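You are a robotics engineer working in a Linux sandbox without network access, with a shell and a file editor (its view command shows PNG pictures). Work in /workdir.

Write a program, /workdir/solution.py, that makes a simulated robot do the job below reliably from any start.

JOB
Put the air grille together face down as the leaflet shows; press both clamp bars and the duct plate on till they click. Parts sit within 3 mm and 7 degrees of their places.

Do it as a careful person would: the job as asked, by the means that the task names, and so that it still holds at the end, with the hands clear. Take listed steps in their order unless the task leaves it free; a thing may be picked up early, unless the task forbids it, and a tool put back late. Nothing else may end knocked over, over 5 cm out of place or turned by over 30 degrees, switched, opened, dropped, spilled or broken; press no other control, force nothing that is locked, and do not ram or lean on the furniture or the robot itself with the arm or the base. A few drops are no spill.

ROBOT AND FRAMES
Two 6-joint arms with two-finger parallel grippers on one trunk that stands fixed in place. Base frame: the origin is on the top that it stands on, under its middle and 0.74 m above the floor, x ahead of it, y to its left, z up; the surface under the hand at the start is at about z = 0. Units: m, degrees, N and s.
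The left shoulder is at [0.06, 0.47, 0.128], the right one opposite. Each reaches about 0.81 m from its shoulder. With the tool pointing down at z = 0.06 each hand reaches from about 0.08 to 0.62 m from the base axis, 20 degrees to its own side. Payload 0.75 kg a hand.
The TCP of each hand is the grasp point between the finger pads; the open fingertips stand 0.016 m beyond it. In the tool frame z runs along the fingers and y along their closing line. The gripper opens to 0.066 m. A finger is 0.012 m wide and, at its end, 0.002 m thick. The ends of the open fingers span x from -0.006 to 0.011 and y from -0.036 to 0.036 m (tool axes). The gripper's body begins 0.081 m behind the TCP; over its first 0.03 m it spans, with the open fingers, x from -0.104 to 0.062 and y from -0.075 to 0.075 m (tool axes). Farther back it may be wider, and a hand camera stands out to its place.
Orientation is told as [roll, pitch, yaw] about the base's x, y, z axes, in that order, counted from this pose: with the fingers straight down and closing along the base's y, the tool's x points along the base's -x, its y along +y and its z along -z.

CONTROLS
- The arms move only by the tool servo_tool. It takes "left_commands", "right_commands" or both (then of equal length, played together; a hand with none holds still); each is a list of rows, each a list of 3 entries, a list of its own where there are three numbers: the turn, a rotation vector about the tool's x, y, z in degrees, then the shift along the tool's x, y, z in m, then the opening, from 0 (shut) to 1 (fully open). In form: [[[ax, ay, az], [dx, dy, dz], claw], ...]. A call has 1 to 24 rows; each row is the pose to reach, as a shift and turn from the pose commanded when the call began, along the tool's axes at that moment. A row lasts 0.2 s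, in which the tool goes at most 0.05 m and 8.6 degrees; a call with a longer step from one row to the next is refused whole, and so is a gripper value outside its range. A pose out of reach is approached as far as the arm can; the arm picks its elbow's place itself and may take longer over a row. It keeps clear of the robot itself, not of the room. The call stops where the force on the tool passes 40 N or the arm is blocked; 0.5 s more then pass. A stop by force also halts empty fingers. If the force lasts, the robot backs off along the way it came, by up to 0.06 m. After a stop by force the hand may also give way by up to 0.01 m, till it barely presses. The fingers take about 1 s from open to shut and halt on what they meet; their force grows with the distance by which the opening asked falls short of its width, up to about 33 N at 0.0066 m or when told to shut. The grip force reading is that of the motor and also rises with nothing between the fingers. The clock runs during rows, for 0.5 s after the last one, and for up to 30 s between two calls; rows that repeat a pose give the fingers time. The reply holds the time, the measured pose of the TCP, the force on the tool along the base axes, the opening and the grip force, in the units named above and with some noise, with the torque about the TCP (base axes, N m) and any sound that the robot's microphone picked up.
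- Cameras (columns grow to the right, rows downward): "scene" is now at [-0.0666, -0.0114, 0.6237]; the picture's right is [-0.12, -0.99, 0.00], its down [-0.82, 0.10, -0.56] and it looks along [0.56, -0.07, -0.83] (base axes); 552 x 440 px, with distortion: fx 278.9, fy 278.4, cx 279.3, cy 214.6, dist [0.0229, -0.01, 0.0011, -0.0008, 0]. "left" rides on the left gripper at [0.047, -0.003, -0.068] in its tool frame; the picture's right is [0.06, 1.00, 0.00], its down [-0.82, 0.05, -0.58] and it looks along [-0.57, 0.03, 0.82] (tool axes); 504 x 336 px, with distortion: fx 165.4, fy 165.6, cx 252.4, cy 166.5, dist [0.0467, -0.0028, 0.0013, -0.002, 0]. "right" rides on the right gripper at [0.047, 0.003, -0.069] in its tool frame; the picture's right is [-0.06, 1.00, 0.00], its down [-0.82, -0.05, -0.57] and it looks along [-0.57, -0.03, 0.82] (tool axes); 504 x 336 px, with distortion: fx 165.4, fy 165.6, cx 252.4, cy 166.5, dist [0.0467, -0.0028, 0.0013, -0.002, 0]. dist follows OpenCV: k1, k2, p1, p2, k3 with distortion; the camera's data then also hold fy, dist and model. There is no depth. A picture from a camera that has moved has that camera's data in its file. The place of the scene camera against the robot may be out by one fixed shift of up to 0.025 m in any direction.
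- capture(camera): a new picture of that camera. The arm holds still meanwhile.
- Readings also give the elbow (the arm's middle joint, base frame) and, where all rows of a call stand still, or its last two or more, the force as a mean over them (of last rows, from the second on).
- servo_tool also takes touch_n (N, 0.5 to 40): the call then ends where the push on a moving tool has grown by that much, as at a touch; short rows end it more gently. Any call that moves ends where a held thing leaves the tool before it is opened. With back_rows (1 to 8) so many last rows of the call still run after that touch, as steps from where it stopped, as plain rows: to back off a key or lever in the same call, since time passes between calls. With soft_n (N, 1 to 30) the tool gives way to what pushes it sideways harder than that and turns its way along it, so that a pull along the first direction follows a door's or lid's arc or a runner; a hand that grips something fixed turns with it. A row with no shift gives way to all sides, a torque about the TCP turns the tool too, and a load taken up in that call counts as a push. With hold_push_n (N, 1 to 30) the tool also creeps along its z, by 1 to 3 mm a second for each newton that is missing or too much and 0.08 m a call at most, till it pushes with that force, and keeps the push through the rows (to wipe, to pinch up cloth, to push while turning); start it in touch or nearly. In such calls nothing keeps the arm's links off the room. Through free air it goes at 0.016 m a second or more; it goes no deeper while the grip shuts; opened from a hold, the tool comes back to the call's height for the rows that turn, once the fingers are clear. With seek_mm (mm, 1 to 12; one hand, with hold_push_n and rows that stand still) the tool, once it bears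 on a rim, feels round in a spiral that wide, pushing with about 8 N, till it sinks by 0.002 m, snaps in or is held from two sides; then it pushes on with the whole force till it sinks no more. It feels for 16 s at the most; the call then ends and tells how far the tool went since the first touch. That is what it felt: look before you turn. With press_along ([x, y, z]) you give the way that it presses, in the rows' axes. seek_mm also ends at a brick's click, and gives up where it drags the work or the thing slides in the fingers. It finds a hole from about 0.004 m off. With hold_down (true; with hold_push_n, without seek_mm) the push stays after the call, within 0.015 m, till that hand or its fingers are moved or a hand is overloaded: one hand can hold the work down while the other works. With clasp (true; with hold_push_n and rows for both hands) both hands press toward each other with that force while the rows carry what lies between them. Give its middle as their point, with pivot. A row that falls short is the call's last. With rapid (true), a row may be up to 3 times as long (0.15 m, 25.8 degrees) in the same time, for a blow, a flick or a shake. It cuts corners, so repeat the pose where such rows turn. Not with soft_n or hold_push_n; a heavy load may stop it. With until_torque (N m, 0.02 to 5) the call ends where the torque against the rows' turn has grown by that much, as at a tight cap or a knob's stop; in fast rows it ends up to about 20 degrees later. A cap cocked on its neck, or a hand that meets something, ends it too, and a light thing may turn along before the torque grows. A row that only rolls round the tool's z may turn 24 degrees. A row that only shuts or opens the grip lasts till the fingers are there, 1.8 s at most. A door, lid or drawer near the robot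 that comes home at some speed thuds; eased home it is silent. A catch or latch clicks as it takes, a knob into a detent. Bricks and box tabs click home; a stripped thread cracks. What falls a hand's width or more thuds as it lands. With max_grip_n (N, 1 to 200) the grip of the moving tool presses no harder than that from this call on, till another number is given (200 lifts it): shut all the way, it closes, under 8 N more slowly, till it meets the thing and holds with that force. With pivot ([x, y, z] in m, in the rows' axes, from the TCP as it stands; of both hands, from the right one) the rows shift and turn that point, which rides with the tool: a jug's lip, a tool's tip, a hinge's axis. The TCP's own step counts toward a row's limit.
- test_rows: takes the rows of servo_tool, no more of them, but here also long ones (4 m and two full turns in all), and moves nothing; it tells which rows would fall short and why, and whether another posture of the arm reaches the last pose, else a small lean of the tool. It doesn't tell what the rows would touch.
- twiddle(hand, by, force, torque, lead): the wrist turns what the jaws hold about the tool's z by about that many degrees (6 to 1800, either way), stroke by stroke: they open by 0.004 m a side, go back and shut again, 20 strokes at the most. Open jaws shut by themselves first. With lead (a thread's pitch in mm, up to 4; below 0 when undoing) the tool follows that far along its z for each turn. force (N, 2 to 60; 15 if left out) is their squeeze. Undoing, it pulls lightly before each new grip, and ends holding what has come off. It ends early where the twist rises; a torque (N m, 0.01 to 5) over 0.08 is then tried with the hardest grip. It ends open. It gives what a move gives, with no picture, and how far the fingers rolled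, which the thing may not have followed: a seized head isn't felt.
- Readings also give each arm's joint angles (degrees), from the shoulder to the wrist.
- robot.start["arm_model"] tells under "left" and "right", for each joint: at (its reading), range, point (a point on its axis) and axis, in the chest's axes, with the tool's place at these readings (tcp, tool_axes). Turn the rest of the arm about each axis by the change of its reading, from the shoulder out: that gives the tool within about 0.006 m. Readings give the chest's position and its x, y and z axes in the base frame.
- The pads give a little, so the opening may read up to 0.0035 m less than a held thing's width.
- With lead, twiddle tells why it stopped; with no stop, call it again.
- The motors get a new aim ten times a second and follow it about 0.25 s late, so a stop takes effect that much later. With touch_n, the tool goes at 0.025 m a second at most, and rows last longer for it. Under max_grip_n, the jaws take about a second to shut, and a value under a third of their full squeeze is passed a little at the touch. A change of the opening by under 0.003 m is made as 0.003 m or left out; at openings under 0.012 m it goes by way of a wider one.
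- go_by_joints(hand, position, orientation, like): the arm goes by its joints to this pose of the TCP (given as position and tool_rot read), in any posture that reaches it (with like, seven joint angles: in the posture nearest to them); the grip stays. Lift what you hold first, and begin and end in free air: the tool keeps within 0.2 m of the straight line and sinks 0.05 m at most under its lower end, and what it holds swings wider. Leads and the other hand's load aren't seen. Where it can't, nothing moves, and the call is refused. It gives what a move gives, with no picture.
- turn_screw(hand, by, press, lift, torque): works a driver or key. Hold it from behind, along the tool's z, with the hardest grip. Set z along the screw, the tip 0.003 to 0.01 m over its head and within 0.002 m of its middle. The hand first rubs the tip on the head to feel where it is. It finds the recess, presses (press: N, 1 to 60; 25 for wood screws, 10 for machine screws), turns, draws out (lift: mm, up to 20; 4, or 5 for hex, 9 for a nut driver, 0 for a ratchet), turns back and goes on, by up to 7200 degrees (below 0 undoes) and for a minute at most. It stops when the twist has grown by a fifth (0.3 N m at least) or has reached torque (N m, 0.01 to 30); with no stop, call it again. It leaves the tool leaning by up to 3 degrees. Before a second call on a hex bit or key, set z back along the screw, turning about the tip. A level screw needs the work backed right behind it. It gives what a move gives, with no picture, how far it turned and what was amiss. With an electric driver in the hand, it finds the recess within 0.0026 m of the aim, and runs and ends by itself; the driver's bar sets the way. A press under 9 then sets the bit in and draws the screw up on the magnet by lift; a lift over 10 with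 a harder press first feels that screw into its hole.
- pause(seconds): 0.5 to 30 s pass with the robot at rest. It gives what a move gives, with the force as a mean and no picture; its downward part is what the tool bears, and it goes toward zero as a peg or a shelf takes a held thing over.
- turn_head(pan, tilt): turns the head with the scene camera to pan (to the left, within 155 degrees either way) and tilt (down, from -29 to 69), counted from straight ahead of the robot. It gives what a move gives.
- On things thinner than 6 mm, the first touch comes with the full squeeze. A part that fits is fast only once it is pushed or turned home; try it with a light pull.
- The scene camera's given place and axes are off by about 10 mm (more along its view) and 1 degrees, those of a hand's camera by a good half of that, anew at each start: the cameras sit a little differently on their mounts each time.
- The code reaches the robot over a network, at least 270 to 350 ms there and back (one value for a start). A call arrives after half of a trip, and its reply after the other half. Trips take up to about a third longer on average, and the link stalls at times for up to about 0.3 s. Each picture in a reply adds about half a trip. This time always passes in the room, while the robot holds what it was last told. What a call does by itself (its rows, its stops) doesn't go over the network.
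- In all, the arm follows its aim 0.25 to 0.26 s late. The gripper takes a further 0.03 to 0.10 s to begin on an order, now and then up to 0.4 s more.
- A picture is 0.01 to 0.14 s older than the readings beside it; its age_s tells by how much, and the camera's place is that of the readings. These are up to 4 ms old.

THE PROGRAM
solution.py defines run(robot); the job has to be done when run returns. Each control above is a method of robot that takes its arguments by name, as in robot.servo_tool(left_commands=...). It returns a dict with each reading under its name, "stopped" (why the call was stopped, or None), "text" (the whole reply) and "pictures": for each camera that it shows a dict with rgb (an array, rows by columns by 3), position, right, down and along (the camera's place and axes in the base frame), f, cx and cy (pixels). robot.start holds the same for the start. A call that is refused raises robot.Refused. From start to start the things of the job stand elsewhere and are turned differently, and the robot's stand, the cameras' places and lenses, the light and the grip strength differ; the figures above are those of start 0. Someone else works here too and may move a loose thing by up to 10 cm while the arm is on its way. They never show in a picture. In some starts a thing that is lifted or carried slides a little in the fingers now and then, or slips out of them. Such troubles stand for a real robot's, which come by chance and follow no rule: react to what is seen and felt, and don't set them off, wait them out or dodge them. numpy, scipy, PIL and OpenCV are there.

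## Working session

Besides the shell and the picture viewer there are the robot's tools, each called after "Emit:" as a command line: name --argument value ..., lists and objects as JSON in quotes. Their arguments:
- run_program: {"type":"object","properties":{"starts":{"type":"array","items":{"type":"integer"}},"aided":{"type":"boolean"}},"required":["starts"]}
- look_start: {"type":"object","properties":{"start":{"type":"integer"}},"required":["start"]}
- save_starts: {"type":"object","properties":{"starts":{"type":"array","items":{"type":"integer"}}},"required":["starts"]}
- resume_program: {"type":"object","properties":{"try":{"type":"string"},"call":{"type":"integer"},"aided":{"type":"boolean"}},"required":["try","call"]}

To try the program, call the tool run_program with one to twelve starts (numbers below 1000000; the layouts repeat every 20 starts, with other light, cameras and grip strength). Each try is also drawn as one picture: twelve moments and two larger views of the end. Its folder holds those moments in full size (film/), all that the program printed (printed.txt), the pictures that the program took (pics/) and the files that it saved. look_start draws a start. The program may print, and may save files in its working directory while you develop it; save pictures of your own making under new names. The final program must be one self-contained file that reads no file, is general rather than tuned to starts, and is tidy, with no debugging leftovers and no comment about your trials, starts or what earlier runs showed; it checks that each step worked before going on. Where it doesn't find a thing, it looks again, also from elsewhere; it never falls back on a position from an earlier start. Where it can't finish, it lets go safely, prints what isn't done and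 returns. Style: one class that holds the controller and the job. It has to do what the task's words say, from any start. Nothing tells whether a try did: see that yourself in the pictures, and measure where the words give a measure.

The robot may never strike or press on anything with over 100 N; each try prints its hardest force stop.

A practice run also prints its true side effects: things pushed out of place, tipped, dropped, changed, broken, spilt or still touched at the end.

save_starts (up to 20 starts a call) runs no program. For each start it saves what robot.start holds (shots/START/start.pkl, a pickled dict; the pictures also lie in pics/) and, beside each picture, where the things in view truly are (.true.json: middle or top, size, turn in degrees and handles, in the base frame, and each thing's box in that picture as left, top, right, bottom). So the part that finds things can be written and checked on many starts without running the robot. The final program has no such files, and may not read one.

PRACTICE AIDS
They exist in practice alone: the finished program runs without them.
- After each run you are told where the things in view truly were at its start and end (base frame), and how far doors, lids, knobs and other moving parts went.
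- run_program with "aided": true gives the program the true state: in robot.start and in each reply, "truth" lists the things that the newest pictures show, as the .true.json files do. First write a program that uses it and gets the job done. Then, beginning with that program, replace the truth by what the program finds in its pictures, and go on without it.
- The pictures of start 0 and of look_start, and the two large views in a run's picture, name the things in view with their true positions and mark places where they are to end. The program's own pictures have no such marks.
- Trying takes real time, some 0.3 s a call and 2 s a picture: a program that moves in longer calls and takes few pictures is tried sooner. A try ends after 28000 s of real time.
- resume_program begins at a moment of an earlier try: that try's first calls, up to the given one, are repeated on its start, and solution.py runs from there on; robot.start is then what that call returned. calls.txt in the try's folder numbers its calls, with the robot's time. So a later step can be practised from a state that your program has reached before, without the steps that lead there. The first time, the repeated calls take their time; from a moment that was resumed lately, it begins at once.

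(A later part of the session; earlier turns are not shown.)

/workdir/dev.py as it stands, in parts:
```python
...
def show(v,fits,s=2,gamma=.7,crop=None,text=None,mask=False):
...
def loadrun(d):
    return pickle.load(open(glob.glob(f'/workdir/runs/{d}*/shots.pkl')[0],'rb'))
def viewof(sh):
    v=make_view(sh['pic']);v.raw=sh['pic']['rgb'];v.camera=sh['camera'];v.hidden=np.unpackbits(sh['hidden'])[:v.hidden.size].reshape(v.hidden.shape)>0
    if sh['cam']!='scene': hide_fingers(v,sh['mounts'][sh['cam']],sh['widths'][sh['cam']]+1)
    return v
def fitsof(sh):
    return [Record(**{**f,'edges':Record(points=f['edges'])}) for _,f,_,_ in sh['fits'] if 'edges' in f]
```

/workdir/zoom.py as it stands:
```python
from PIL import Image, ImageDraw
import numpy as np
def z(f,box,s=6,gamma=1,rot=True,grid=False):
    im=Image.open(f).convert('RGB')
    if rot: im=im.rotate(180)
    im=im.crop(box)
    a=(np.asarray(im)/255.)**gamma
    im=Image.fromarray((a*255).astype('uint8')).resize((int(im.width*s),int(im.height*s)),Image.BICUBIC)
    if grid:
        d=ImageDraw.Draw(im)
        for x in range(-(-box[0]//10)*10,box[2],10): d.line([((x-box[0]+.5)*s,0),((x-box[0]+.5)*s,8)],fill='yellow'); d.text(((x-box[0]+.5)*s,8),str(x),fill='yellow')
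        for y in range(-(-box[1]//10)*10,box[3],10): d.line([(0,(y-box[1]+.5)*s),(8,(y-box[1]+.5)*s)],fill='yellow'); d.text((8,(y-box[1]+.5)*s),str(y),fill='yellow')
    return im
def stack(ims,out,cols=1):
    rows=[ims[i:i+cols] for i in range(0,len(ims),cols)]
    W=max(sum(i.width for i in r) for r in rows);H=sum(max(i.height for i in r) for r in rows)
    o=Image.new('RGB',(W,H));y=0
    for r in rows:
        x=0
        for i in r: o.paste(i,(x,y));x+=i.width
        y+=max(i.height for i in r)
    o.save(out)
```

```bash
cd /workdir && grep -h "CHECK\|!!\|offsets\|pressed" runs/014_start*/dev.txt | cut -c1-200; echo; grep -v "  look" runs/014_start9/dev.txt | sed -n '/PLAN filter/,$p' | cut -c1-160 | head -60; grep -v "  look" runs/014_start3/dev.txt | tail -26 | head -10 | cut -c1-160;  grep -B8 Traceback runs/014_start2/dev.txt | cut -c1-160; grep -B12 Traceback runs/014_start3/dev.txt | cut -c1-160
```

```text
offsets right [ 0.   0.1  0.1 -3.4  0.4 -0.4] mount [-0.6  1.2  9.6 -0.4 -0.1  0.7]
offsets right [ 0.   0.4 -0.5 -3.3  0.7 -0.5] mount [-0.6  1.2  9.6 -0.4 -0.1  0.7]
offsets left [ 0.  -0.5  0.1 -0.1 -1.6 -1. ] mount [11.1  1.5  2.3 -0.2  0.2  0. ]
offsets left [ 0.  -0.5  0.2 -0.  -1.6 -1.4] mount [11.1  1.5  2.3 -0.2  0.2  0. ]
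   CHECK slat [-2.   0.9  2.4  3.6 -2.2 -0.5] truth [-0.7 -0.6  0. ] yaw 0 tilt 0
   CHECK slat [5.  0.8 1.7 2.9 1.4 0.1] truth [ 1.3 -0.4  0. ] yaw 0 tilt 0
   CHECK slat [-0.3  0.5 -1.3  1.1  2.5 -0. ] truth [-0.9 -0.4  0. ] yaw 0 tilt 0
   CHECK slat [-2.  -0.  -0.5  1.1  1.1 -0.1] truth [-1.2 -0.8  0. ] yaw 0 tilt 0
   CHECK slat [-2.   0.4 -1.9  1.   2.1  0.1] truth [-1.2 -0.2  0. ] yaw 0 tilt 0
   CHECK slat [-2.1  1.4 -2.1  2.5  3.2 -0. ] truth [-0.3  0.2  0. ] yaw 0 tilt 0
offsets right [-0.  -0.3  0.7 -3.  -2.  -0.8] mount [-0.8 -1.  -8.8 -0.2 -0.   0.1]
offsets right [ 0.   0.2 -0.1 -2.9 -1.7 -0.7] mount [-0.8 -1.  -8.8 -0.2 -0.   0.1]
offsets left [-0.  -0.1  0.5 -2.1 -1.8 -2.2] mount [ 2.8  1.6 -9.6 -0.1 -0.   0.1]
offsets left [ 0.  -0.1  0.6 -2.  -2.  -2.4] mount [ 2.8  1.6 -9.6 -0.1 -0.   0.1]
   CHECK slat [ 0.2 -0.2 -1.2 -0.2 -1.2 -0.1] truth [-1.1 -1.   0. ] yaw 0 tilt 0
   CHECK slat [ 0.1  0.  -0.7  0.  -1.   0.1] truth [-1.4  0.   0. ] yaw 0 tilt 0
   CHECK slat [ 0.3  0.1 -0.6 -0.  -0.8  0.1] truth [-0.7  0.   0. ] yaw 0 tilt 0
   CHECK slat [ 0.5 -0.5 -1.5 -1.1 -0.8  0.1] truth [-1.  0.  0.] yaw 0 tilt 0
   CHECK slat [-0.2 -0.  -0.6  0.  -0.   0. ] truth [-1.3  0.1  0. ] yaw 0 tilt 0
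   CHECK slat [ 0.7  0.  -1.3  0.1 -1.   0. ] truth [-0.6  0.   0. ] yaw 0 tilt 0
   CHECK slat [ 0.5 -0.9 -1.8 -1.3 -1.3  0.2] truth [0.1 0.  0. ] yaw 0 tilt 0
  #240 servo_tool !! None ['heard: snap'] {'hold_push_n': 22}
  pressed [ 1.8 -4.4 -1.7] [-1.6, 6.9, 23.6]
   CHECK clamp bar [-3.5 -0.   2.8 -0.1 -0.5 -0.4] truth [ 0.3 -0.   0. ] yaw 0 tilt 0
offsets right [ 0.  -0.6  0.7  2.6  1.1  5.1] mount [-4.8  4.   0.3 -0.4 -0.2  0.2]
offsets right [-0.  -0.9  1.   2.7  1.2  4.7] mount [-4.8  4.   0.3 -0.4 -0.2  0.2]
offsets left [ 0.  -0.3  0.2 -0.5 -6.  -2.6] mount [ 0.4 -1.9 -5.7  0.1  0.1  0.1]
offsets left [-0.  -0.2  0.1 -0.5 -6.  -3. ] mount [ 0.4 -1.9 -5.7  0.1  0.1  0.1]
   CHECK slat [ 1.3  0.1 -0.9  0.1 -0.7 -0.2] truth [1. 0. 0.] yaw 0 tilt 0
   CHECK slat [ 0.8 -0.1 -0.5  0.  -0.6 -0.2] truth [ 1. 20.  0.] yaw 0 tilt 0
   CHECK slat [ 1.3  0.1 -0.3 -0.  -0.2 -0.2] truth [ 0.3 20.   0. ] yaw 0 tilt 0
   CHECK slat [ 1.   0.1 -0.6 -0.7  0.4 -0.2] truth [ 0.7 20.   0. ] yaw 0 tilt 0
   CHECK slat [ 1.5 -0.1 -0.3 -0.4 -0.7 -0.1] truth [-0. 20.  0.] yaw 0 tilt 0
   CHECK slat [ 0.7 -0.2 -0.7  0.1 -0.9 -0.1] truth [ 0.3 20.   0. ] yaw 0 tilt 0
   CHECK slat [ 1.5  0.2 -0.4 -0.  -0.6 -0.2] truth [-1.3 20.   0. ] yaw 0 tilt 0
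  #238 servo_tool !! None ['heard: snap'] {'hold_push_n': 14}
  pressed [ 0.1 -0.  -1. ] [-0.5, 2.8, 15.4]
   CHECK clamp bar [-5.3  0.1  3.   0.  -1.1 -0.2] truth [-0.1 -0.   0. ] yaw 0 tilt 0
  #270 servo_tool !! None ['heard: snap'] {'hold_push_n': 18}
  pressed [ 0.3 -0.5 -1.2] [-1.4, 6.3, 19.9]
   CHECK clamp bar [ 5.1  0.6  3.3 -0.2  0.9  0.2] truth [-0.1 -0.   0. ] yaw 0 tilt 0
   CHECK filter cassette [ 1.1  0.3 -0.4  0.1 -0.  -0. ] truth [ 0. -0.  0.] yaw 0 tilt 0
  #358 servo_tool !! None ['heard: snap'] {'hold_push_n': 22}
  pressed [ 0.2  1.6 -1.3] [-2.7, -8.0, 21.8]
  #359 servo_tool !! stopped in row 1 (right hand): the force on the tool passed its limit at 40 N (the readings are from after the stop); the commanded pose is now the measured one ['stops so far: 1,

PLAN filter cassette [ 0.  0. 34.] lean 0 at [ 126.1 -182.7    9.     0.     0.    -8.9]
   search filter cassette 20 sc 0.89 seen 1033 d [ 2.2 -1.2 -0.2 -0.   0.2  0.8] []
PLAN filter cassette [ 0.  0. 34.] lean 0 at [ 128.2 -184.2    8.8   -0.     0.2   -8.1]
   search filter cassette 6 sc 0.85 seen 915 d [-0.  -0.2  0.5  0.1 -0.   0.1] []
  grip 0 -> 20.6 #285 32.9
   held sc 0.72 seen 734 d [ 0.  -0.1  0.2  0.   0.3  0.3] tot [ 0.  -0.1  0.2  0.   0.3  0.3] spr [0.1 0.1 0.1]
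   search frame 10 sc 0.78 seen 483 d [-0.2  0.1  0.5 -0.1  0.2 -0.1] []
   search filter cassette 15 sc 0.74 seen 482 d [32.7 -0.2 -2.1  0.9  0.4 -0.6] [0.41]
   MEASURE [31.6 -1.4 24.2  0.4  0.8 -0.4] truth [33.1 -3.4 23. ] yaw -1 tilt 1 F [-2.7, -6.6, -2.3]
   held sc 0.80 seen 732 d [-0.   0.1 -0.   0.3 -0.2 -0. ] tot [ 0.  -0.1  0.2  0.3  0.1  0.2] spr [0.1 0.1 0.1]
   search frame 10 sc 0.77 seen 483 d [-0.1 -0.1  0.  -0.   0.  -0. ] []
   search filter cassette 15 sc 0.73 seen 509 d [ 0.6 -0.5 -0.2 -0.5  0.4 -0.2] []
   MEASURE [ 0.7  0.  14.4 -0.1  0.1 -0.2] truth [ 2. -1. 13.] yaw 0 tilt 1 F [0.7, 3.9, -0.6]
   held sc 0.70 seen 731 d [-0.1 -0.2  0.3 -0.3  0.5 -0.2] tot [-0.1 -0.3  0.5  0.   0.5  0. ] spr [0.1 0.1 0.1]
   search frame 10 sc 0.77 seen 420 d [-0.1  0.1  0.4  0.1  0.1  0. ] []
   search filter cassette 15 sc 0.77 seen 484 d [ 1.1 -0.9 -1.4 -0.3 -0.3 -0. ] []
   MEASURE [ 0.1 -0.6  3.7 -0.5 -0.  -0. ] truth [ 0. -1.  3.] yaw 0 tilt 1 F [-1.0, -3.1, -3.3]
   held sc 0.67 seen 728 d [ 0.1  0.3 -0.1 -0.1 -0.7 -0.1] tot [-0.1 -0.   0.4 -0.1 -0.1 -0. ] spr [0.1 0.1 0.1]
   search frame 10 sc 0.74 seen 534 d [-0.1 -0.4 -1.1  0.1 -0.3  0.1] []
   search filter cassette 15 sc 0.81 seen 486 d [ 1.3 -1.   0.7 -0.2  0.1  0.2] []
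   MEASURE [ 1.1 -0.5  1.7 -0.  -0.4  0.1] truth [ 0. -0.  1.] yaw 0 tilt 0 F [-0.4, -2.7, 1.3]
  grip 36 -> 35.6 #302 0.1
   search frame 12 sc 0.91 seen 366 d [-0.5 -0.1  1.   0.3  0.   0.1] []
   search filter cassette 6 sc 0.72 seen 831 d [ 1.1  0.3 -0.4  0.1 -0.  -0. ] []
   CHECK filter cassette [ 1.1  0.3 -0.4  0.1 -0.  -0. ] truth [ 0. -0.  0.] yaw 0 tilt 0
   search frame 25 sc 0.78 seen 298 d [ -2.6 -35.8  -5.9   0.2  -0.1  -0.8] []
   search duct plate 400 sc 0.66 seen 307 d [  -7.5 -319.2   -2.3   -0.3    0.2   -6.6] [0.41, 0.29]
PLAN duct plate [ 0.  0. 36.] lean 0 at [ 342.5 -319.2    9.     0.     0.    -6.6]
   search duct plate 20 sc 0.78 seen 608 d [ 2.1  3.1  2.   0.2 -0.1  1. ] []
PLAN duct plate [ 0.  0. 36.] lean 0 at [ 344.9 -316.4   11.     0.2   -0.1   -5.5]
   search duct plate 6 sc 0.72 seen 522 d [-0.3 -0.1 -0.2 -0.1 -0.2 -0.4] []
  grip 0 -> 1.8 #316 33.2
   held sc 0.51 seen 358 d [-1.2 -1.1 -0.   0.2  0.4 -3.1] tot [-1.2 -1.1 -0.   0.2  0.4 -3.1] spr [0.1 0.1 0.1]
   search frame 10 sc 0.76 seen 383 d [ 0.3  0.1  0.4 -0.  -0.  -0.1] []
   search duct plate 15 sc 0.62 seen 275 d [32.7  1.3 -5.5 -1.2  0.9 -3.6] [0.54]
   MEASURE [28.2 -4.4 17.  -1.4  1.6 -6.3] truth [31.1 -6.5 16. ] yaw -4 tilt 1 F [-0.8, -1.4, -2.0]
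   held sc 0.61 seen 329 d [-0.4 -0.5 -0.3 -1.1  0.8  0.1] tot [-1.6 -1.6 -0.3 -0.8  1.3 -3. ] spr [0.1 0.1 0.1]
   search frame 10 sc 0.77 seen 233 d [-0.1 -0.2 -0.1 -0.1  0.1  0. ] []
   search duct plate 15 sc 0.66 seen 293 d [ 1.3 -2.4 -0.1  1.1 -0.5  2.6] []
   MEASURE [ 1.9 -3.1  9.8 -0.   0.3  2.7] truth [ 3.1 -3.9  9. ] yaw 3 tilt 0 F [2.3, 7.0, 0.8]
   held sc 0.62 seen 328 d [ 0.2 -0.2  0.2  0.  -0.3 -0.3] tot [-1.4 -1.8 -0.1 -0.8  0.9 -3.3] spr [0.1 0.1 0.1]
   search frame 10 sc 0.76 seen 228 d [-0.1 -0.1  0.  -0.   0.   0. ] []
   search duct plate 15 sc 0.62 seen 282 d [-0.  -1.8 -0.7 -0.4  0.2  0.1] []
   MEASURE [-0.5 -2.   9.  -0.4 -0.2 -0.4] truth [ 0. -2.  9.] yaw 0 tilt 1 F [0.5, 2.9, -1.8]
   held sc 0.62 seen 326 d [ 0.1  0.1  0.1 -0.1 -0.2  0.2] tot [-1.3 -1.7 -0.  -0.9  0.7 -3.1] spr [0.1 0.1 0.1]
   search frame 10 sc 0.76 seen 228 d [-0.5  0.2  0.2  0.   0.1 -0.1] []
   search duct plate 15 sc 0.63 seen 286 d [ 0.5  1.6  0.3  0.3 -0.1 -0.1] []
   MEASURE [-1.  -0.8 10.6 -0.2  0.  -0.1] truth [ 0. -1. 10.] yaw 0 tilt 1 F [-0.9, -5.6, -3.2]
   held sc 0.63 seen 326 d [-0.  0.  0.  0.  0. -0.] tot [-1.3 -1.7 -0.  -0.9  0.7 -3.1] spr [0.1 0.1 0.1]
   search frame 10 sc 0.75 seen 228 d [-0.  -0.2 -0.1 -0.   0.   0. ] []
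   search duct plate 15 sc 0.64 seen 283 d [ 0.4 -0.7 -0.1 -0.  -0.2 -0.1] []
   MEASURE [-0.5 -0.9 10.5 -0.1 -0.  -0.2] truth [ 0. -1. 10.] yaw 0 tilt 1 F [1.2, 3.8, -0.1]
   held sc 0.63 seen 326 d [-0.1  0.2 -0.1  0.2  0.2  0. ] tot [-1.4 -1.5 -0.1 -0.7  0.9 -3.1] spr [0.1 0.1 0.1]
   search frame 10 sc 0.75 seen 229 d [0.3 0.3 0.6 0.1 0.  0.1] []
   search duct plate 15 sc 0.62 seen 296 d [-0.2  0.2 -0.2  0.1 -0.   0.1] []
   MEASURE [-1.3 -0.4  2.6  0.   0.3 -0.1] truth [ 0. -1.  2.] yaw 0 tilt 0 F [-0.5, 0.0, -1.9]
   held sc 0.63 seen 328 d [-0.1 -0.1 -0.1 -0.   0.2 -0. ] tot [-1.5 -1.6 -0.2 -0.7  1.1 -3.1] spr [0.1 0.1 0.1]
   search frame 10 sc 0.75 seen 230 d [ 0.   0.2  0.   0.1  0.  -0. ] []
   search duct plate 15 sc 0.61 seen 285 d [ 1.1 -0.6 -0.5 -0.1 -0.3 -0.1] []
   MEASURE [ 0.2 -0.5  1.2  0.1  0.1 -0.2] truth [ 0. -0.  1.] yaw 0 tilt 0 F [-1.9, -4.4, 0.6]
   CHECK clamp bar [-3.5 -0.   2.8 -0.1 -0.5 -0.4] truth [ 0.3 -0.   0. ] yaw 0 tilt 0
PLAN clamp bar [50.  0. 24.] lean 5 at [448.1 266.1   9.   -0.   -0.  -90.6]
   search clamp bar 20 sc 0.68 seen 269 d [-14.5 -27.5   3.1  -0.3   0.2   0.7] [0.49]
PLAN clamp bar [50.  0. 24.] lean 5 at [420.8 280.8  12.1   0.    0.  -89.9]
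   search clamp bar 6 sc 0.57 seen 262 d [-6.6 -0.9  3.8 -0.   0.3 -0.2] [0.56]
  grip 0 -> 0.0 #253 25.6
   held sc 0.25 seen 121 d [-2.4  0.1  0.  -0.   1.9 -0.1] tot [-2.4  0.1  0.  -0.   1.9 -0.1] spr [0.2 0.7 0.5]
Traceback (most recent call last):
  File "solution.py", line 987, in run
    try: Debug(Spy(robot)).run()
Traceback (most recent call last):
PLAN clamp bar [50.  0. 24.] lean 5 at [448.1 266.1   9.   -0.   -0.  -90.6]
  look 69 left #247 t=488.6 real=247
   search clamp bar 20 sc 0.68 seen 269 d [-14.5 -27.5   3.1  -0.3   0.2   0.7] [0.49]
PLAN clamp bar [50.  0. 24.] lean 5 at [420.8 280.8  12.1   0.    0.  -89.9]
  look 70 left #249 t=491.6 real=248
   search clamp bar 6 sc 0.57 seen 262 d [-6.6 -0.9  3.8 -0.   0.3 -0.2] [0.56]
  grip 0 -> 0.0 #253 25.6
  look 71 left #256 t=504.9 real=252
   held sc 0.25 seen 121 d [-2.4  0.1  0.  -0.   1.9 -0.1] tot [-2.4  0.1  0.  -0.   1.9 -0.1] spr [0.2 0.7 0.5]
Traceback (most recent call last):
```

```bash
cd /workdir && grep -n "look" runs/014_start9/dev.txt | tail -22 | awk '{printf "%s %s, ", $3,$4}'; python - <<'E'
from dev import *
A=loadrun('014_start2');B=loadrun('014_start9');C=loadrun('014_start3')
L=[A[58],A[54],C[68],C[69],B[-16],B[-17],B[-4],B[-3]]
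stack([show(viewof(s),fitsof(s),s=1.8,gamma=.8,text=' '.join(f'{f.score:.2f}' for f in fitsof(s))).crop((0,100,907,605)) for s in L],'v/a.png',2)
E
```

```text
81 right, 82 left, 83 right, 84 left, 85 right, 86 left, 87 right, 88 right, 89 right, 90 left, 91 right, 92 left, 93 right, 94 left, 95 right, 96 left, 97 right, 98 left, 99 right, 100 left, 101 right, 102 left, 
```

View /workdir/v/a.png

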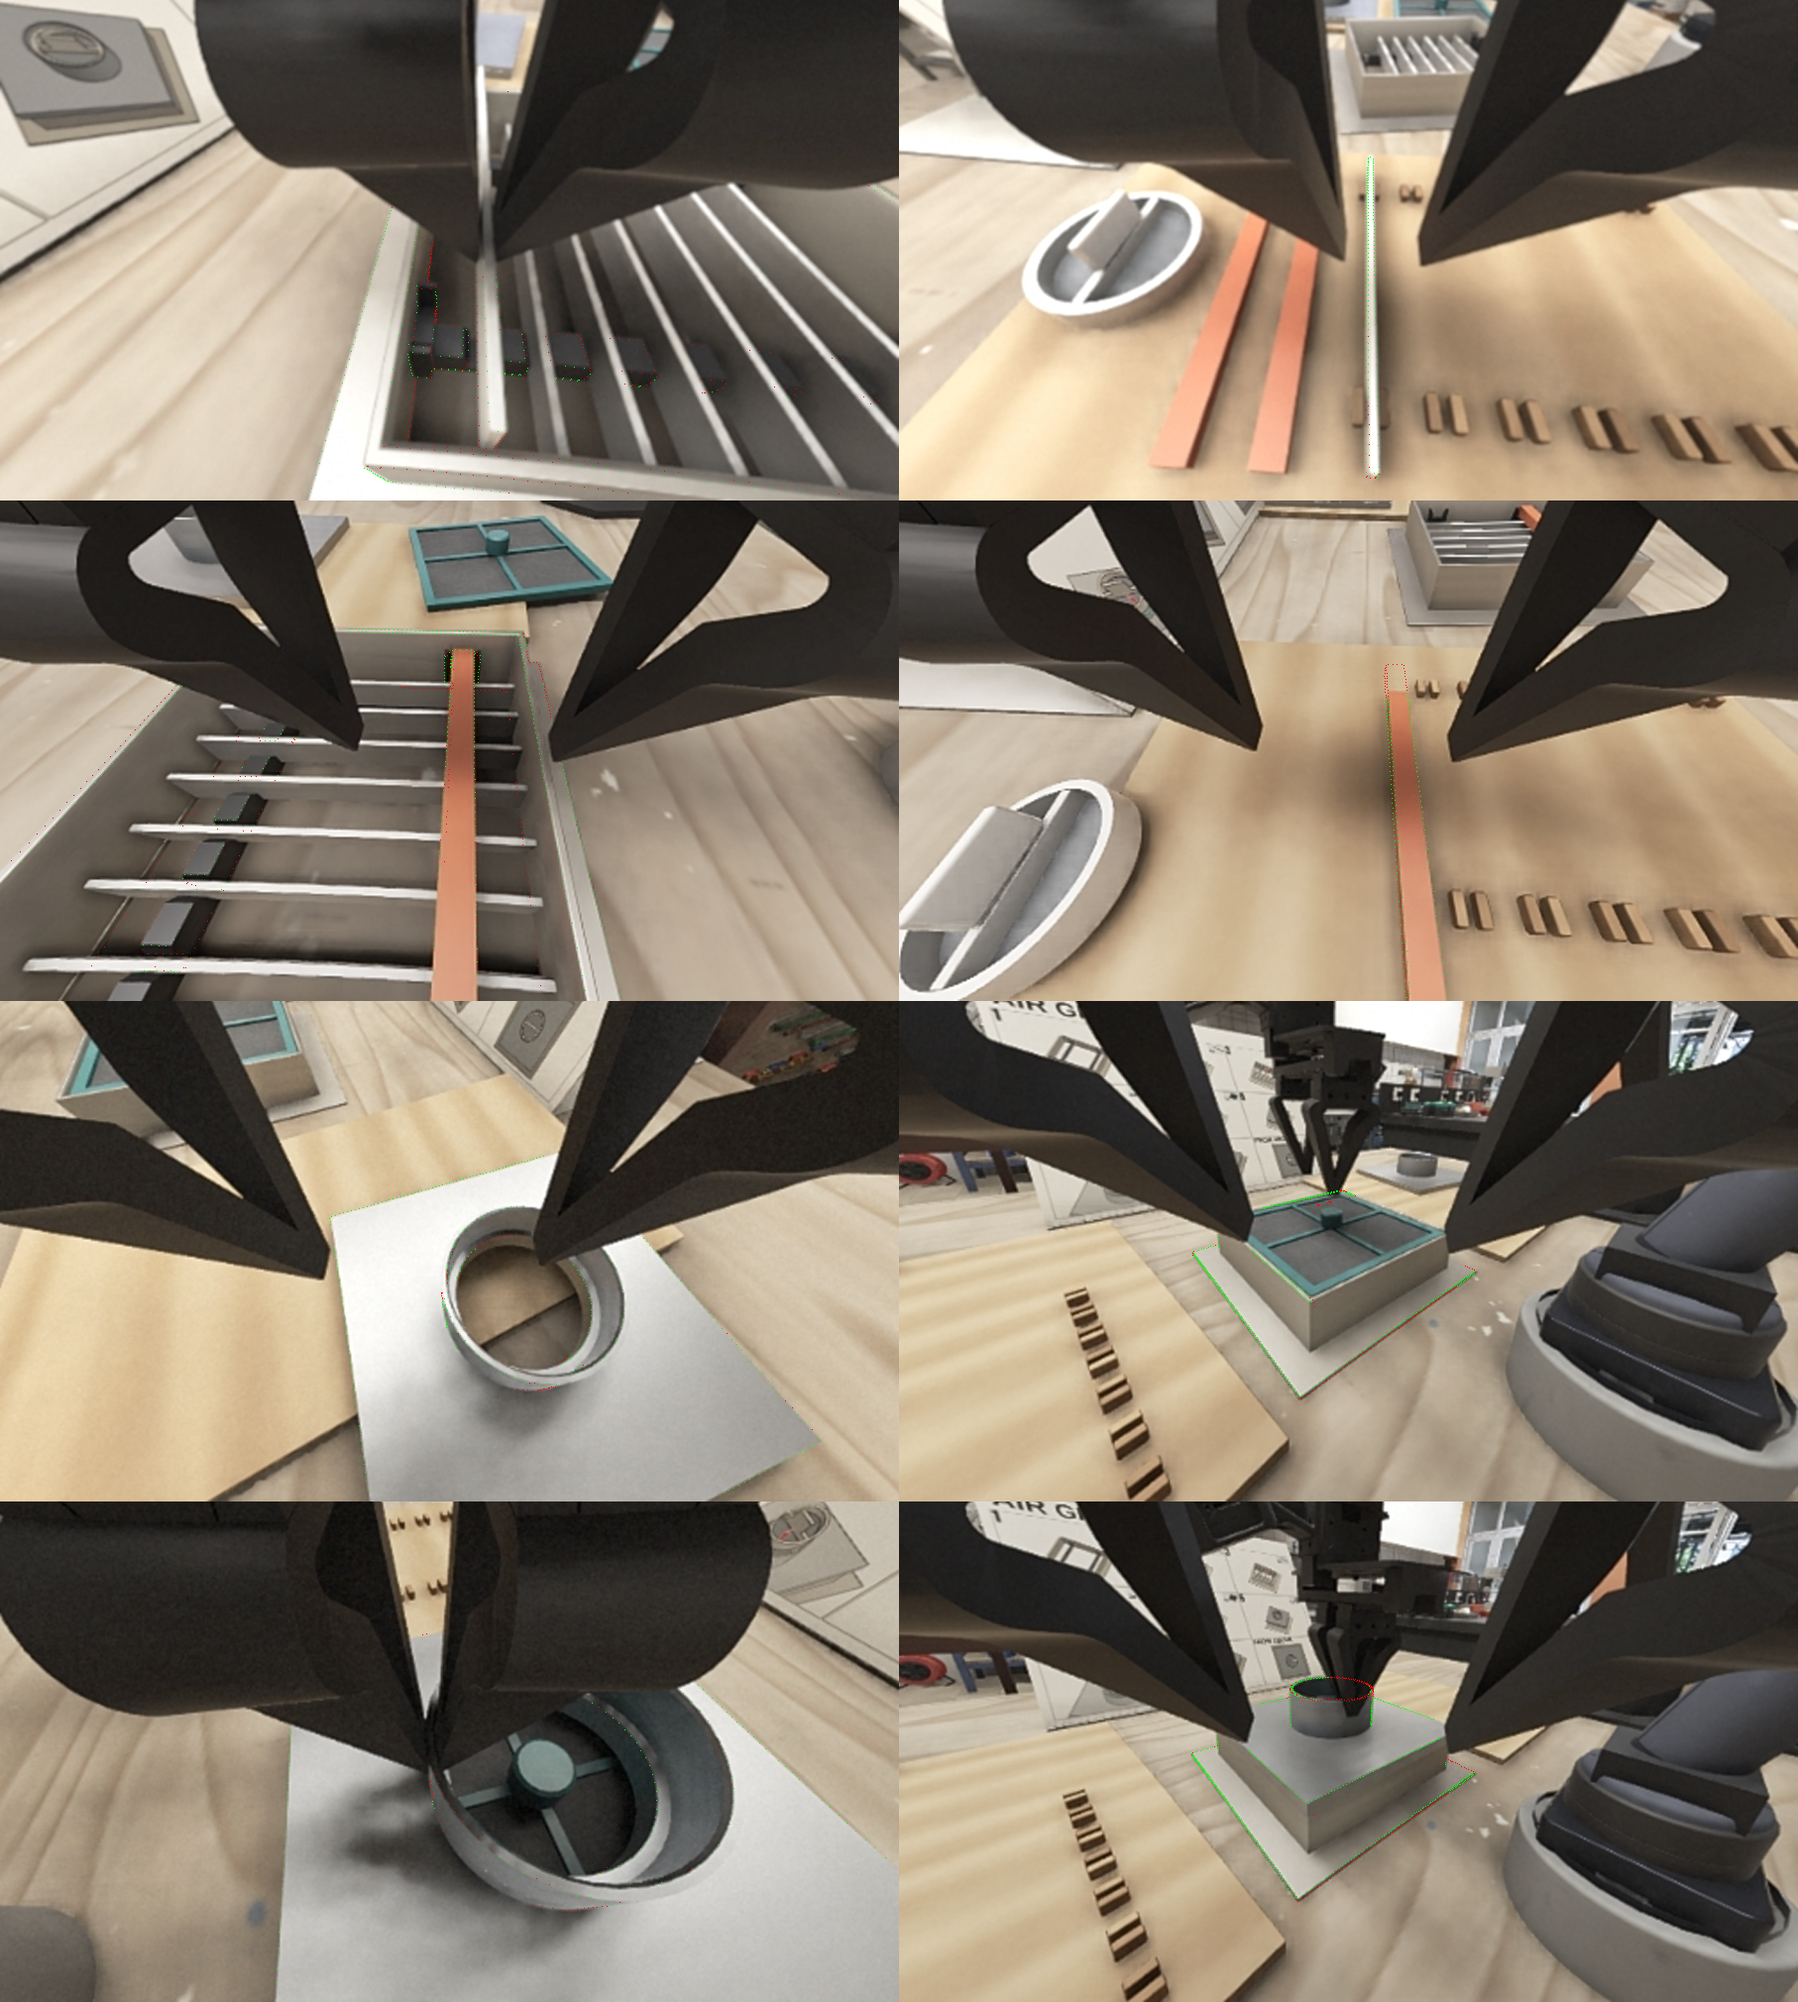

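```bash
cd /workdir && ls && wc -l src/*.py && cat src/f_job.py
```

```text
build.sh
dev.py
explore_body.py
frame_cal.pkl
frame_cal2.pkl
geo.py
j1.py
j2.py
j3.py
j4.py
kin.py
lay.py
lib0.py
m1.py
m2.py
m3.py
m4.py
m5.py
m6.py
m7.py
m8.py
mont.py
pics
runs
sh.py
shots
shp.py
solution.py
src
start0
t1.pkl
t1.py
t2.py
t3.py
t4.py
t5.py
v
x_collect.py
x_fine.py
x_press.py
zoom.py
   56 src/a_geom.py
   82 src/b_shape.py
   70 src/c_parts.py
  250 src/d_vision.py
  103 src/e_arm.py
  353 src/f_job.py
   80 src/z_debug.py
  994 total


# ---------------------------------------------------------------- the job

STEPS = ([(SLAT, flat(0, y, 4)) for y in range(-60, 61, 20)] + [(BAR, flat(x, 0, 24, 90)) for x in (-50, 50)]
         + [(CASSETTE, flat(z=34)), (PLATE, flat(z=36)), (SHUTTER, flat(z=59.5))])
PARKING = dict(left=hand_at((250, 400, 210), -20), right=hand_at((250, -400, 210), 20))
LEVEL, TILTED = (10, 10, 4, 0.5, 0.5, 5), (10, 10, 6, 5, 5, 5)      # how far off a pose may be, for `refine`


def new_thing(kind, T):
    return Record(identity=object(), kind=kind, pose=T)


def expect(condition, trouble):
    if not condition:
        raise RuntimeError(trouble)


class GrilleJob:
    """The controller of both arms and the steps of the assembly."""

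    def __init__(self, robot):
        self.robot = robot
        self.arms = {hand: Record(offsets=np.zeros(6), opening=OPEN, sightings=[], held=None, aim=None)
                     for hand in SIDE}
        self.note(robot.start)
        for hand, arm in self.arms.items():
            arm.mount, _ = find_mount(make_view(robot.start['pictures'][hand]), hand, arm.width)
        self.frame = None
        self.scene_shift = np.zeros(3)
        self.leads = {}
        self.fitted = []

    # ------------------------------------------------------------ moving

    def note(self, reply):
        self.reply = reply
        for hand, arm in self.arms.items():
            turn = Rotation.from_euler('xyz', reply[hand + '_tool_rot'], degrees=True).as_rotvec(degrees=True)
            arm.read = pose(1000 * np.array(reply[hand + '_position']), turn) @ DOWN
            arm.width = 1000 * reply[hand + '_grip_width']

    def tool(self, hand):
        """Where the tool really is: the joint readings corrected by their learnt offsets."""
        arm = self.arms[hand]
        return tool_pose(hand, joint_angles(hand, arm.read) + arm.offsets)

    def joints_for(self, hand, T):
        return joint_angles(hand, T) - self.arms[hand].offsets

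    def reachable(self, hand, T):
        joints = self.joints_for(hand, T)
        return (stretch(hand, T) < 604 and stretch(hand, tool_pose(hand, joints)) < LONGEST
                and joints[2] < 168 and abs(joints[4]) < 120 and abs(joints[5]) < 165)

    def jump(self, hand, T):
        """Goes to a pose in free air by the joints, which also makes the commanded pose known."""
        aim = tool_pose(hand, self.joints_for(hand, T) + joint_play(hand, T)[0])
        turn = Rotation.from_matrix((aim @ DOWN)[:3, :3]).as_euler('xyz', degrees=True)
        self.note(self.robot.go_by_joints(hand=hand, position=list(aim[:3, 3] / 1000), orientation=list(turn)))
        self.arms[hand].aim = aim

    def send(self, hand, aims, **options):
        """Plays commanded poses as rows."""
        arm = self.arms[hand]
        for first in range(0, len(aims), 24):
            batch = aims[first:first + 24]
            steps = [unpose(inv(arm.aim) @ aim) for aim in batch]
            rows = [[list(step[3:]), list(step[:3] / 1000), arm.opening / OPEN] for step in steps]
            self.note(self.robot.servo_tool(**{hand + '_commands': rows}, **options))
            arm.aim = batch[-1]
            expect(not self.reply['stopped'], self.reply['stopped'])

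    def follow(self, hand, path, settle=2):
        """Runs through joint positions, aiming past the sag and the friction of each joint."""
        aims = []
        for before, joints in zip(path, path[1:]):
            sag, band = joint_play(hand, tool_pose(hand, joints))
            aims.append(tool_pose(hand, joints + sag + band * np.clip((joints - before) / 0.03, -1, 1)))
        self.send(hand, aims + aims[-1:] * settle + [tool_pose(hand, path[-1] + sag)])

    def line(self, hand, start, goal, pace):
        return [self.joints_for(hand, between(start, goal, share)) for share in shares(start, goal, pace)]

    def glide(self, hand, goal, pace=15):
        """Goes straight to a pose."""
        self.follow(hand, self.line(hand, self.tool(hand), goal, pace))

    def travel(self, hand, goal, height=120):
        """Goes up to a safe height, swings over by the joints and comes down on a pose."""
        start = self.tool(hand)
        up, over = (within_reach(hand, raised(T, max(0, height - T[2, 3]))) for T in (start, goal))
        swing = np.linspace(self.joints_for(hand, up), self.joints_for(hand, over), 9)
        poses = [tool_pose(hand, joints) for joints in swing]
        count = np.ceil(8 * max(rows_needed(A, B, 35) for A, B in zip(poses, poses[1:]))) + 1
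        self.follow(hand, self.line(hand, start, up, 25)[:-1] + list(np.linspace(swing[0], swing[-1], int(count)))
                    + self.line(hand, over, goal, 25)[1:])

    def steady(self, hand, goal, tolerance=0.7):
        """Goes to a nearby pose and aims anew until the readings agree with it."""
        upright = level(goal @ DOWN)
        for _ in range(5):
            miss = unpose(inv(upright) @ self.tool(hand) @ inv(goal) @ upright)
            if (abs(miss) < tolerance * np.array([1, 1, 2, 1, 1, 0.6])).all():
                break
            self.glide(hand, goal)

    def grip(self, hand, opening):
        arm = self.arms[hand]
        arm.opening = opening
        self.send(hand, [arm.aim] * 3)

    def press(self, hand):
        """Pushes straight down, harder and harder; tells whether a click was heard."""
        arm = self.arms[hand]
        start = self.tool(hand)
        for force in (10, 14, 18, 22, 26, 30, 30):
            self.send(hand, [arm.aim] * 12, hold_push_n=force, press_along=list(-start[2, :3]))
            if 'heard' in self.reply['text']:
                return True
        return False

    def lift_off(self, hand, height=45):
        """Rises from a press, after which the commanded pose is not known."""
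        arm = self.arms[hand]
        goal = within_reach(hand, raised(self.tool(hand), height))
        for _ in range(3):
            arm.aim = tool_pose(hand, joint_angles(hand, arm.read))
            if goal[2, 3] - self.tool(hand)[2, 3] > 15:
                self.glide(hand, goal)
        self.jump(hand, goal)

    def park(self, hand):
        if norm(self.tool(hand)[:3, 3] - PARKING[hand][:3, 3]) > 30:
            self.travel(hand, PARKING[hand], 160)

    # ------------------------------------------------------------ seeing

    def look(self, camera):
        view = make_view(self.robot.capture(camera=camera)['pictures'][camera])
        if camera in SIDE:
            arm = self.arms[camera]
            hide_fingers(view, arm.mount, arm.width + (1 if arm.held else 0))
            view.camera = self.tool(camera) @ arm.mount
        else:
            view.camera[:3, 3] += self.scene_shift
        return view

    def bodies(self, without):
        """What may hide a thing: the frame, the parts in it and the parts in the hands."""
        bodies = [(FRAME.shape, self.frame.pose)] if without is not self.frame else []
        bodies += [(part.kind.shape, self.frame.pose @ part.seat) for part in self.fitted if part is not without]
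        return bodies + [(arm.held.kind.shape, self.tool(hand) @ arm.held.in_hand)
                         for hand, arm in self.arms.items() if arm.held not in (None, without)]

    def sight(self, view, thing, reach, turn, slack=LEVEL, covered=False):
        """Finds a thing near where it was last seen and notes its pose; None if it is not there."""
        fits = search(view, thing.kind, thing.pose, reach, turn, slack, self.bodies(thing) if covered else (), 2)
        if fits and fits[0].score > 0.45:
            thing.pose = fits[0].world
            return fits[0]

    def spot(self, kind):
        """Where things of a kind seem to lie in the scene camera's picture, the likeliest first."""
        fits = search(self.overview, kind, flat(350, 0, kind.floor), 400, 180, (30, 30, 10, 2, 2, 10),
                      tries=12 if kind is BAR else 6)
        return [fit.world for fit in fits if norm(fit.world[:2, 3]) < 750 and fit.score > 0.85 * fits[0].score]

    def calibrate(self, hand, thing):
        """Learns the offsets of an arm's joint readings from looks at a thing that lies level."""
        arm = self.arms[hand]
        for aside, height, turn in ((50, 190, -20), (-50, 150, 20)):
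            yaw = heading(hand, thing.pose[:3, 3])
            spot = apply(flat(*thing.pose[:2, 3], 0, yaw), (-40, aside, height))
            self.travel(hand, within_reach(hand, hand_at(spot, yaw + turn, 8)))
            thing.pose = level(thing.pose, thing.kind.floor)
            fit = self.sight(self.look(hand), thing, 35 if arm.sightings else 55, 9, (30, 30, 10, 5, 5, 10))
            expect(fit, f'the {thing.kind.name} is not where it was')
            arm.sightings.append((thing, joint_angles(hand, arm.read), arm.mount @ fit.pose))
            arm.offsets = joint_offsets(hand, arm.sightings)
            thing.pose = level(self.tool(hand) @ arm.mount @ fit.pose, thing.kind.floor)

    def get_bearings(self):
        """Finds the frame and the slats, and learns the errors of both arms and of the scene camera."""
        self.overview = self.look('scene')
        roughly = self.spot(FRAME)[0]
        self.frame = new_thing(FRAME, roughly)
        self.calibrate('right', self.frame)
        self.scene_shift = self.frame.pose[:3, 3] - roughly[:3, 3]
        self.overview.camera[:3, 3] += self.scene_shift
        self.calibrate('right', new_thing(CASSETTE, self.spot(CASSETTE)[0]))
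        self.park('right')
        self.calibrate('left', self.frame)
        rack = new_thing(RACK, self.spot(RACK)[0])
        self.calibrate('left', rack)
        self.leads[SLAT.name] = sorted((rack.pose @ flat(0, 28 * k) for k in range(-3, 4)), key=lambda T: -T[0, 3])

    def measure_held(self, view, hand):
        """Finds how the part really lies in the fingers."""
        part = self.arms[hand].held
        slack = (4, 0.5, 0.8, 0.5, 1, 0.8) if part.kind in (SLAT, BAR) else (3, 3, 2, 2, 2, 3)
        to_camera = inv(self.arms[hand].mount)
        fit = refine(view, part.kind.shape, to_camera @ part.in_hand, slack, prior=to_camera @ part.as_taken,
                     reaches=(8, 5, 3, 2))
        part.in_hand = inv(to_camera) @ fit.pose
        return fit

    def measure(self, hand, watcher):
        """How far the held part is from its seat; also renews the frame's pose for the hand that holds it."""
        part = self.arms[hand].held
        view = self.look(hand)
        expect(self.measure_held(view, hand).score > 0.3, f'the {part.kind.name} is not in the fingers')
        if watcher == hand:
            expect(self.sight(view, self.frame, 12, 3, covered=True), 'the frame is not where it was')
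        else:
            view = self.look(watcher)
            in_frame = inv(self.frame.pose) @ self.tool(hand) @ part.in_hand
            inside = [(other.kind.shape, self.watched @ other.seat) for other in self.fitted]
            self.watched = search(view, FRAME, self.watched, 10, 3, LEVEL,
                                  inside + [(part.kind.shape, self.watched @ in_frame)], 2)[0].world
            fit = search(view, part.kind, self.watched @ in_frame, 15, 4, (10, 10, 6, 3, 3, 5),
                         [(FRAME.shape, self.watched)], 2)[0]
            self.frame.pose = self.tool(hand) @ part.in_hand @ inv(fit.world) @ self.watched
        return unpose(inv(self.frame.pose @ part.seat) @ self.tool(hand) @ part.in_hand)

    # ------------------------------------------------------------ handling a part

    def plan(self, hand, part, seat):
        """The best grip (tool in the part's frame) and the way round that the part is to lie in its seat."""
        kind, options = part.kind, []
        turns = np.arange(0, 360, kind.period)
        for lean, yaw, turn in product(range(0, 26, 5), range(0, 360, 15) if kind.round else turns, turns):
            for side in (1, -1) if kind.pinch[1] else (1,):
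                grip = flat(yaw=yaw) @ tips_at(np.multiply(kind.pinch, (1, side, 1)), 0, lean)
                take = raised(part.pose @ grip, 25)
                put = raised(self.frame.pose @ seat @ flat(yaw=turn) @ grip, kind.mouth + 10 - seat[2, 3])
                if self.reachable(hand, take) and self.reachable(hand, put):
                    cost = lean + 0.5 * max(stretch(hand, put) - 560, 0) + 0.3 * max(stretch(hand, take) - 560, 0)
                    cost += 0.05 * (abs(joint_angles(hand, take)[5]) + 2 * abs(joint_angles(hand, put)[5]))
                    if kind in (SLAT, BAR):
                        cost += 3 * max((flat(yaw=-yaw) @ grip @ self.arms[hand].mount)[0, 3] + 87, 0)
                    options.append((cost, grip, seat @ flat(yaw=turn)))
        expect(options, f'the {kind.name} or its seat is out of reach')
        return min(options, key=lambda option: option[0])[1:]

    def find(self, kind):
        """A loose part of this kind."""
        if not self.leads.get(kind.name):
            self.leads[kind.name] = self.spot(kind)[::-1]
        return new_thing(kind, level(self.leads[kind.name].pop(), kind.floor))

    def pick(self, hand, part, seat):
        arm, kind = self.arms[hand], part.kind
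        grip, _ = self.plan(hand, part, seat)
        arm.opening = kind.wide if kind is SLAT else OPEN
        self.travel(hand, within_reach(hand, raised(part.pose @ grip, 60)))
        slack = LEVEL if kind in (SLAT, BAR) else TILTED
        found = self.sight(self.look(hand), part, 12 if kind is SLAT else 20, 30 if kind is SHUTTER else 8, slack)
        expect(found, f'the {kind.name} is not where it was')
        if kind in (SLAT, BAR):
            part.pose = level(part.pose)
        grip, part.seat = self.plan(hand, part, seat)
        clear = kind.top - kind.pinch[2] + 6
        arm.opening = max(kind.wide, 40) if kind.round else kind.wide
        self.travel(hand, raised(part.pose @ grip, clear), self.tool(hand)[2, 3] - 10)
        expect(self.sight(self.look(hand), part, 6, 2, slack), f'the {kind.name} is not where it was')
        arm.opening = kind.wide
        self.steady(hand, raised(part.pose @ grip, clear), 1.5)
        self.steady(hand, part.pose @ grip, 1)
        part.in_hand = inv(self.tool(hand)) @ part.pose
        self.grip(hand, 0)
        pinch = grip @ pose((3, 0, 16))
        miss = unpose(inv(pinch) @ grip @ part.in_hand @ pinch)
        part.in_hand = inv(grip) @ pinch @ pose(miss[:3] * (1, 0, 1), miss[3:] * (0, 1, 0)) @ inv(pinch)
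        arm.held, part.as_taken = part, part.in_hand
        self.glide(hand, within_reach(hand, raised(self.tool(hand), 30)))

    def watch(self, hand):
        """Puts a hand where its camera sees the frame from a corner."""
        centre = self.frame.pose[:3, 3]
        yaw = heading(hand, centre)
        yaw += wrap(yaw_of(self.frame.pose) + 45 - yaw, 90)
        self.arms[hand].opening = OPEN
        self.travel(hand, hand_at(apply(flat(*centre[:2], 0, yaw), (-160, 0, 135)), yaw, 35), 150)
        expect(self.sight(self.look(hand), self.frame, 25, 6, covered=True), 'the frame is not where it was')
        self.watched = self.frame.pose

    def place(self, hand, part):
        arm, kind = self.arms[hand], part.kind

        def above(height):
            return self.frame.pose @ raised(part.seat, height - part.seat[2, 3]) @ inv(part.in_hand)

        watcher = 'left'
        self.travel(hand, within_reach(hand, above(kind.mouth + 18)), above(kind.mouth + 25)[2, 3])
        self.measure(hand, watcher)
        for _ in range(4):
            self.steady(hand, above(kind.mouth + 4))
            miss = self.measure(hand, watcher)
            if abs(miss[:2]).max() < 0.9 and abs(miss[5]) < 0.6:
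                break
        self.glide(hand, above(kind.mouth - 3), 4)
        self.measure(hand, watcher)
        if kind is SLAT:
            self.steady(hand, above(19))
        self.glide(hand, above(part.seat[2, 3] + (kind is BAR)), 5)
        self.measure(hand, watcher)
        if kind is BAR:
            self.grip(hand, kind.loose)
            self.steady(hand, above(part.seat[2, 3] + 1) @ part.in_hand @ flat(0, 0, 0) @ inv(part.in_hand), 1)
            along = 20 * np.sign(-(inv(part.in_hand))[0, 3])
            part.in_hand = part.as_taken = part.in_hand @ flat(-along)
            self.steady(hand, above(part.seat[2, 3] + 1), 1)
            self.grip(hand, 0)
        if kind in (BAR, PLATE):
            self.press(hand)
        self.grip(hand, kind.loose)
        arm.held = None
        self.fitted.append(part)
        if kind in (BAR, PLATE):
            self.lift_off(hand)
        else:
            self.glide(hand, within_reach(hand, raised(self.tool(hand), 45)))

    def check(self, hand, part):
        """Looks whether a part sits in its seat."""
        self.arms[hand].opening = OPEN
        self.glide(hand, within_reach(hand, self.tool(hand) @ pose((-10, 0, 0))))
        view = self.look(hand)
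        self.sight(view, self.frame, 12, 3, covered=True)
        part.pose = self.frame.pose @ part.seat
        self.sight(view, part, 6, 3, (5, 5, 5, 3, 3, 3), covered=True)
        return unpose(inv(self.frame.pose @ part.seat) @ part.pose)

    def run(self):
        for hand in SIDE:
            self.jump(hand, PARKING[hand])
        self.get_bearings()
        for kind, seat in STEPS:
            if kind is SHUTTER:
                self.park('right')
            if kind.hand == 'right':
                self.watch('left')
            part = self.find(kind)
            self.pick(kind.hand, part, seat)
            self.place(kind.hand, part)
            self.check(kind.hand, part)
        self.park('left')


def run(robot):
    GrilleJob(robot).run()
```

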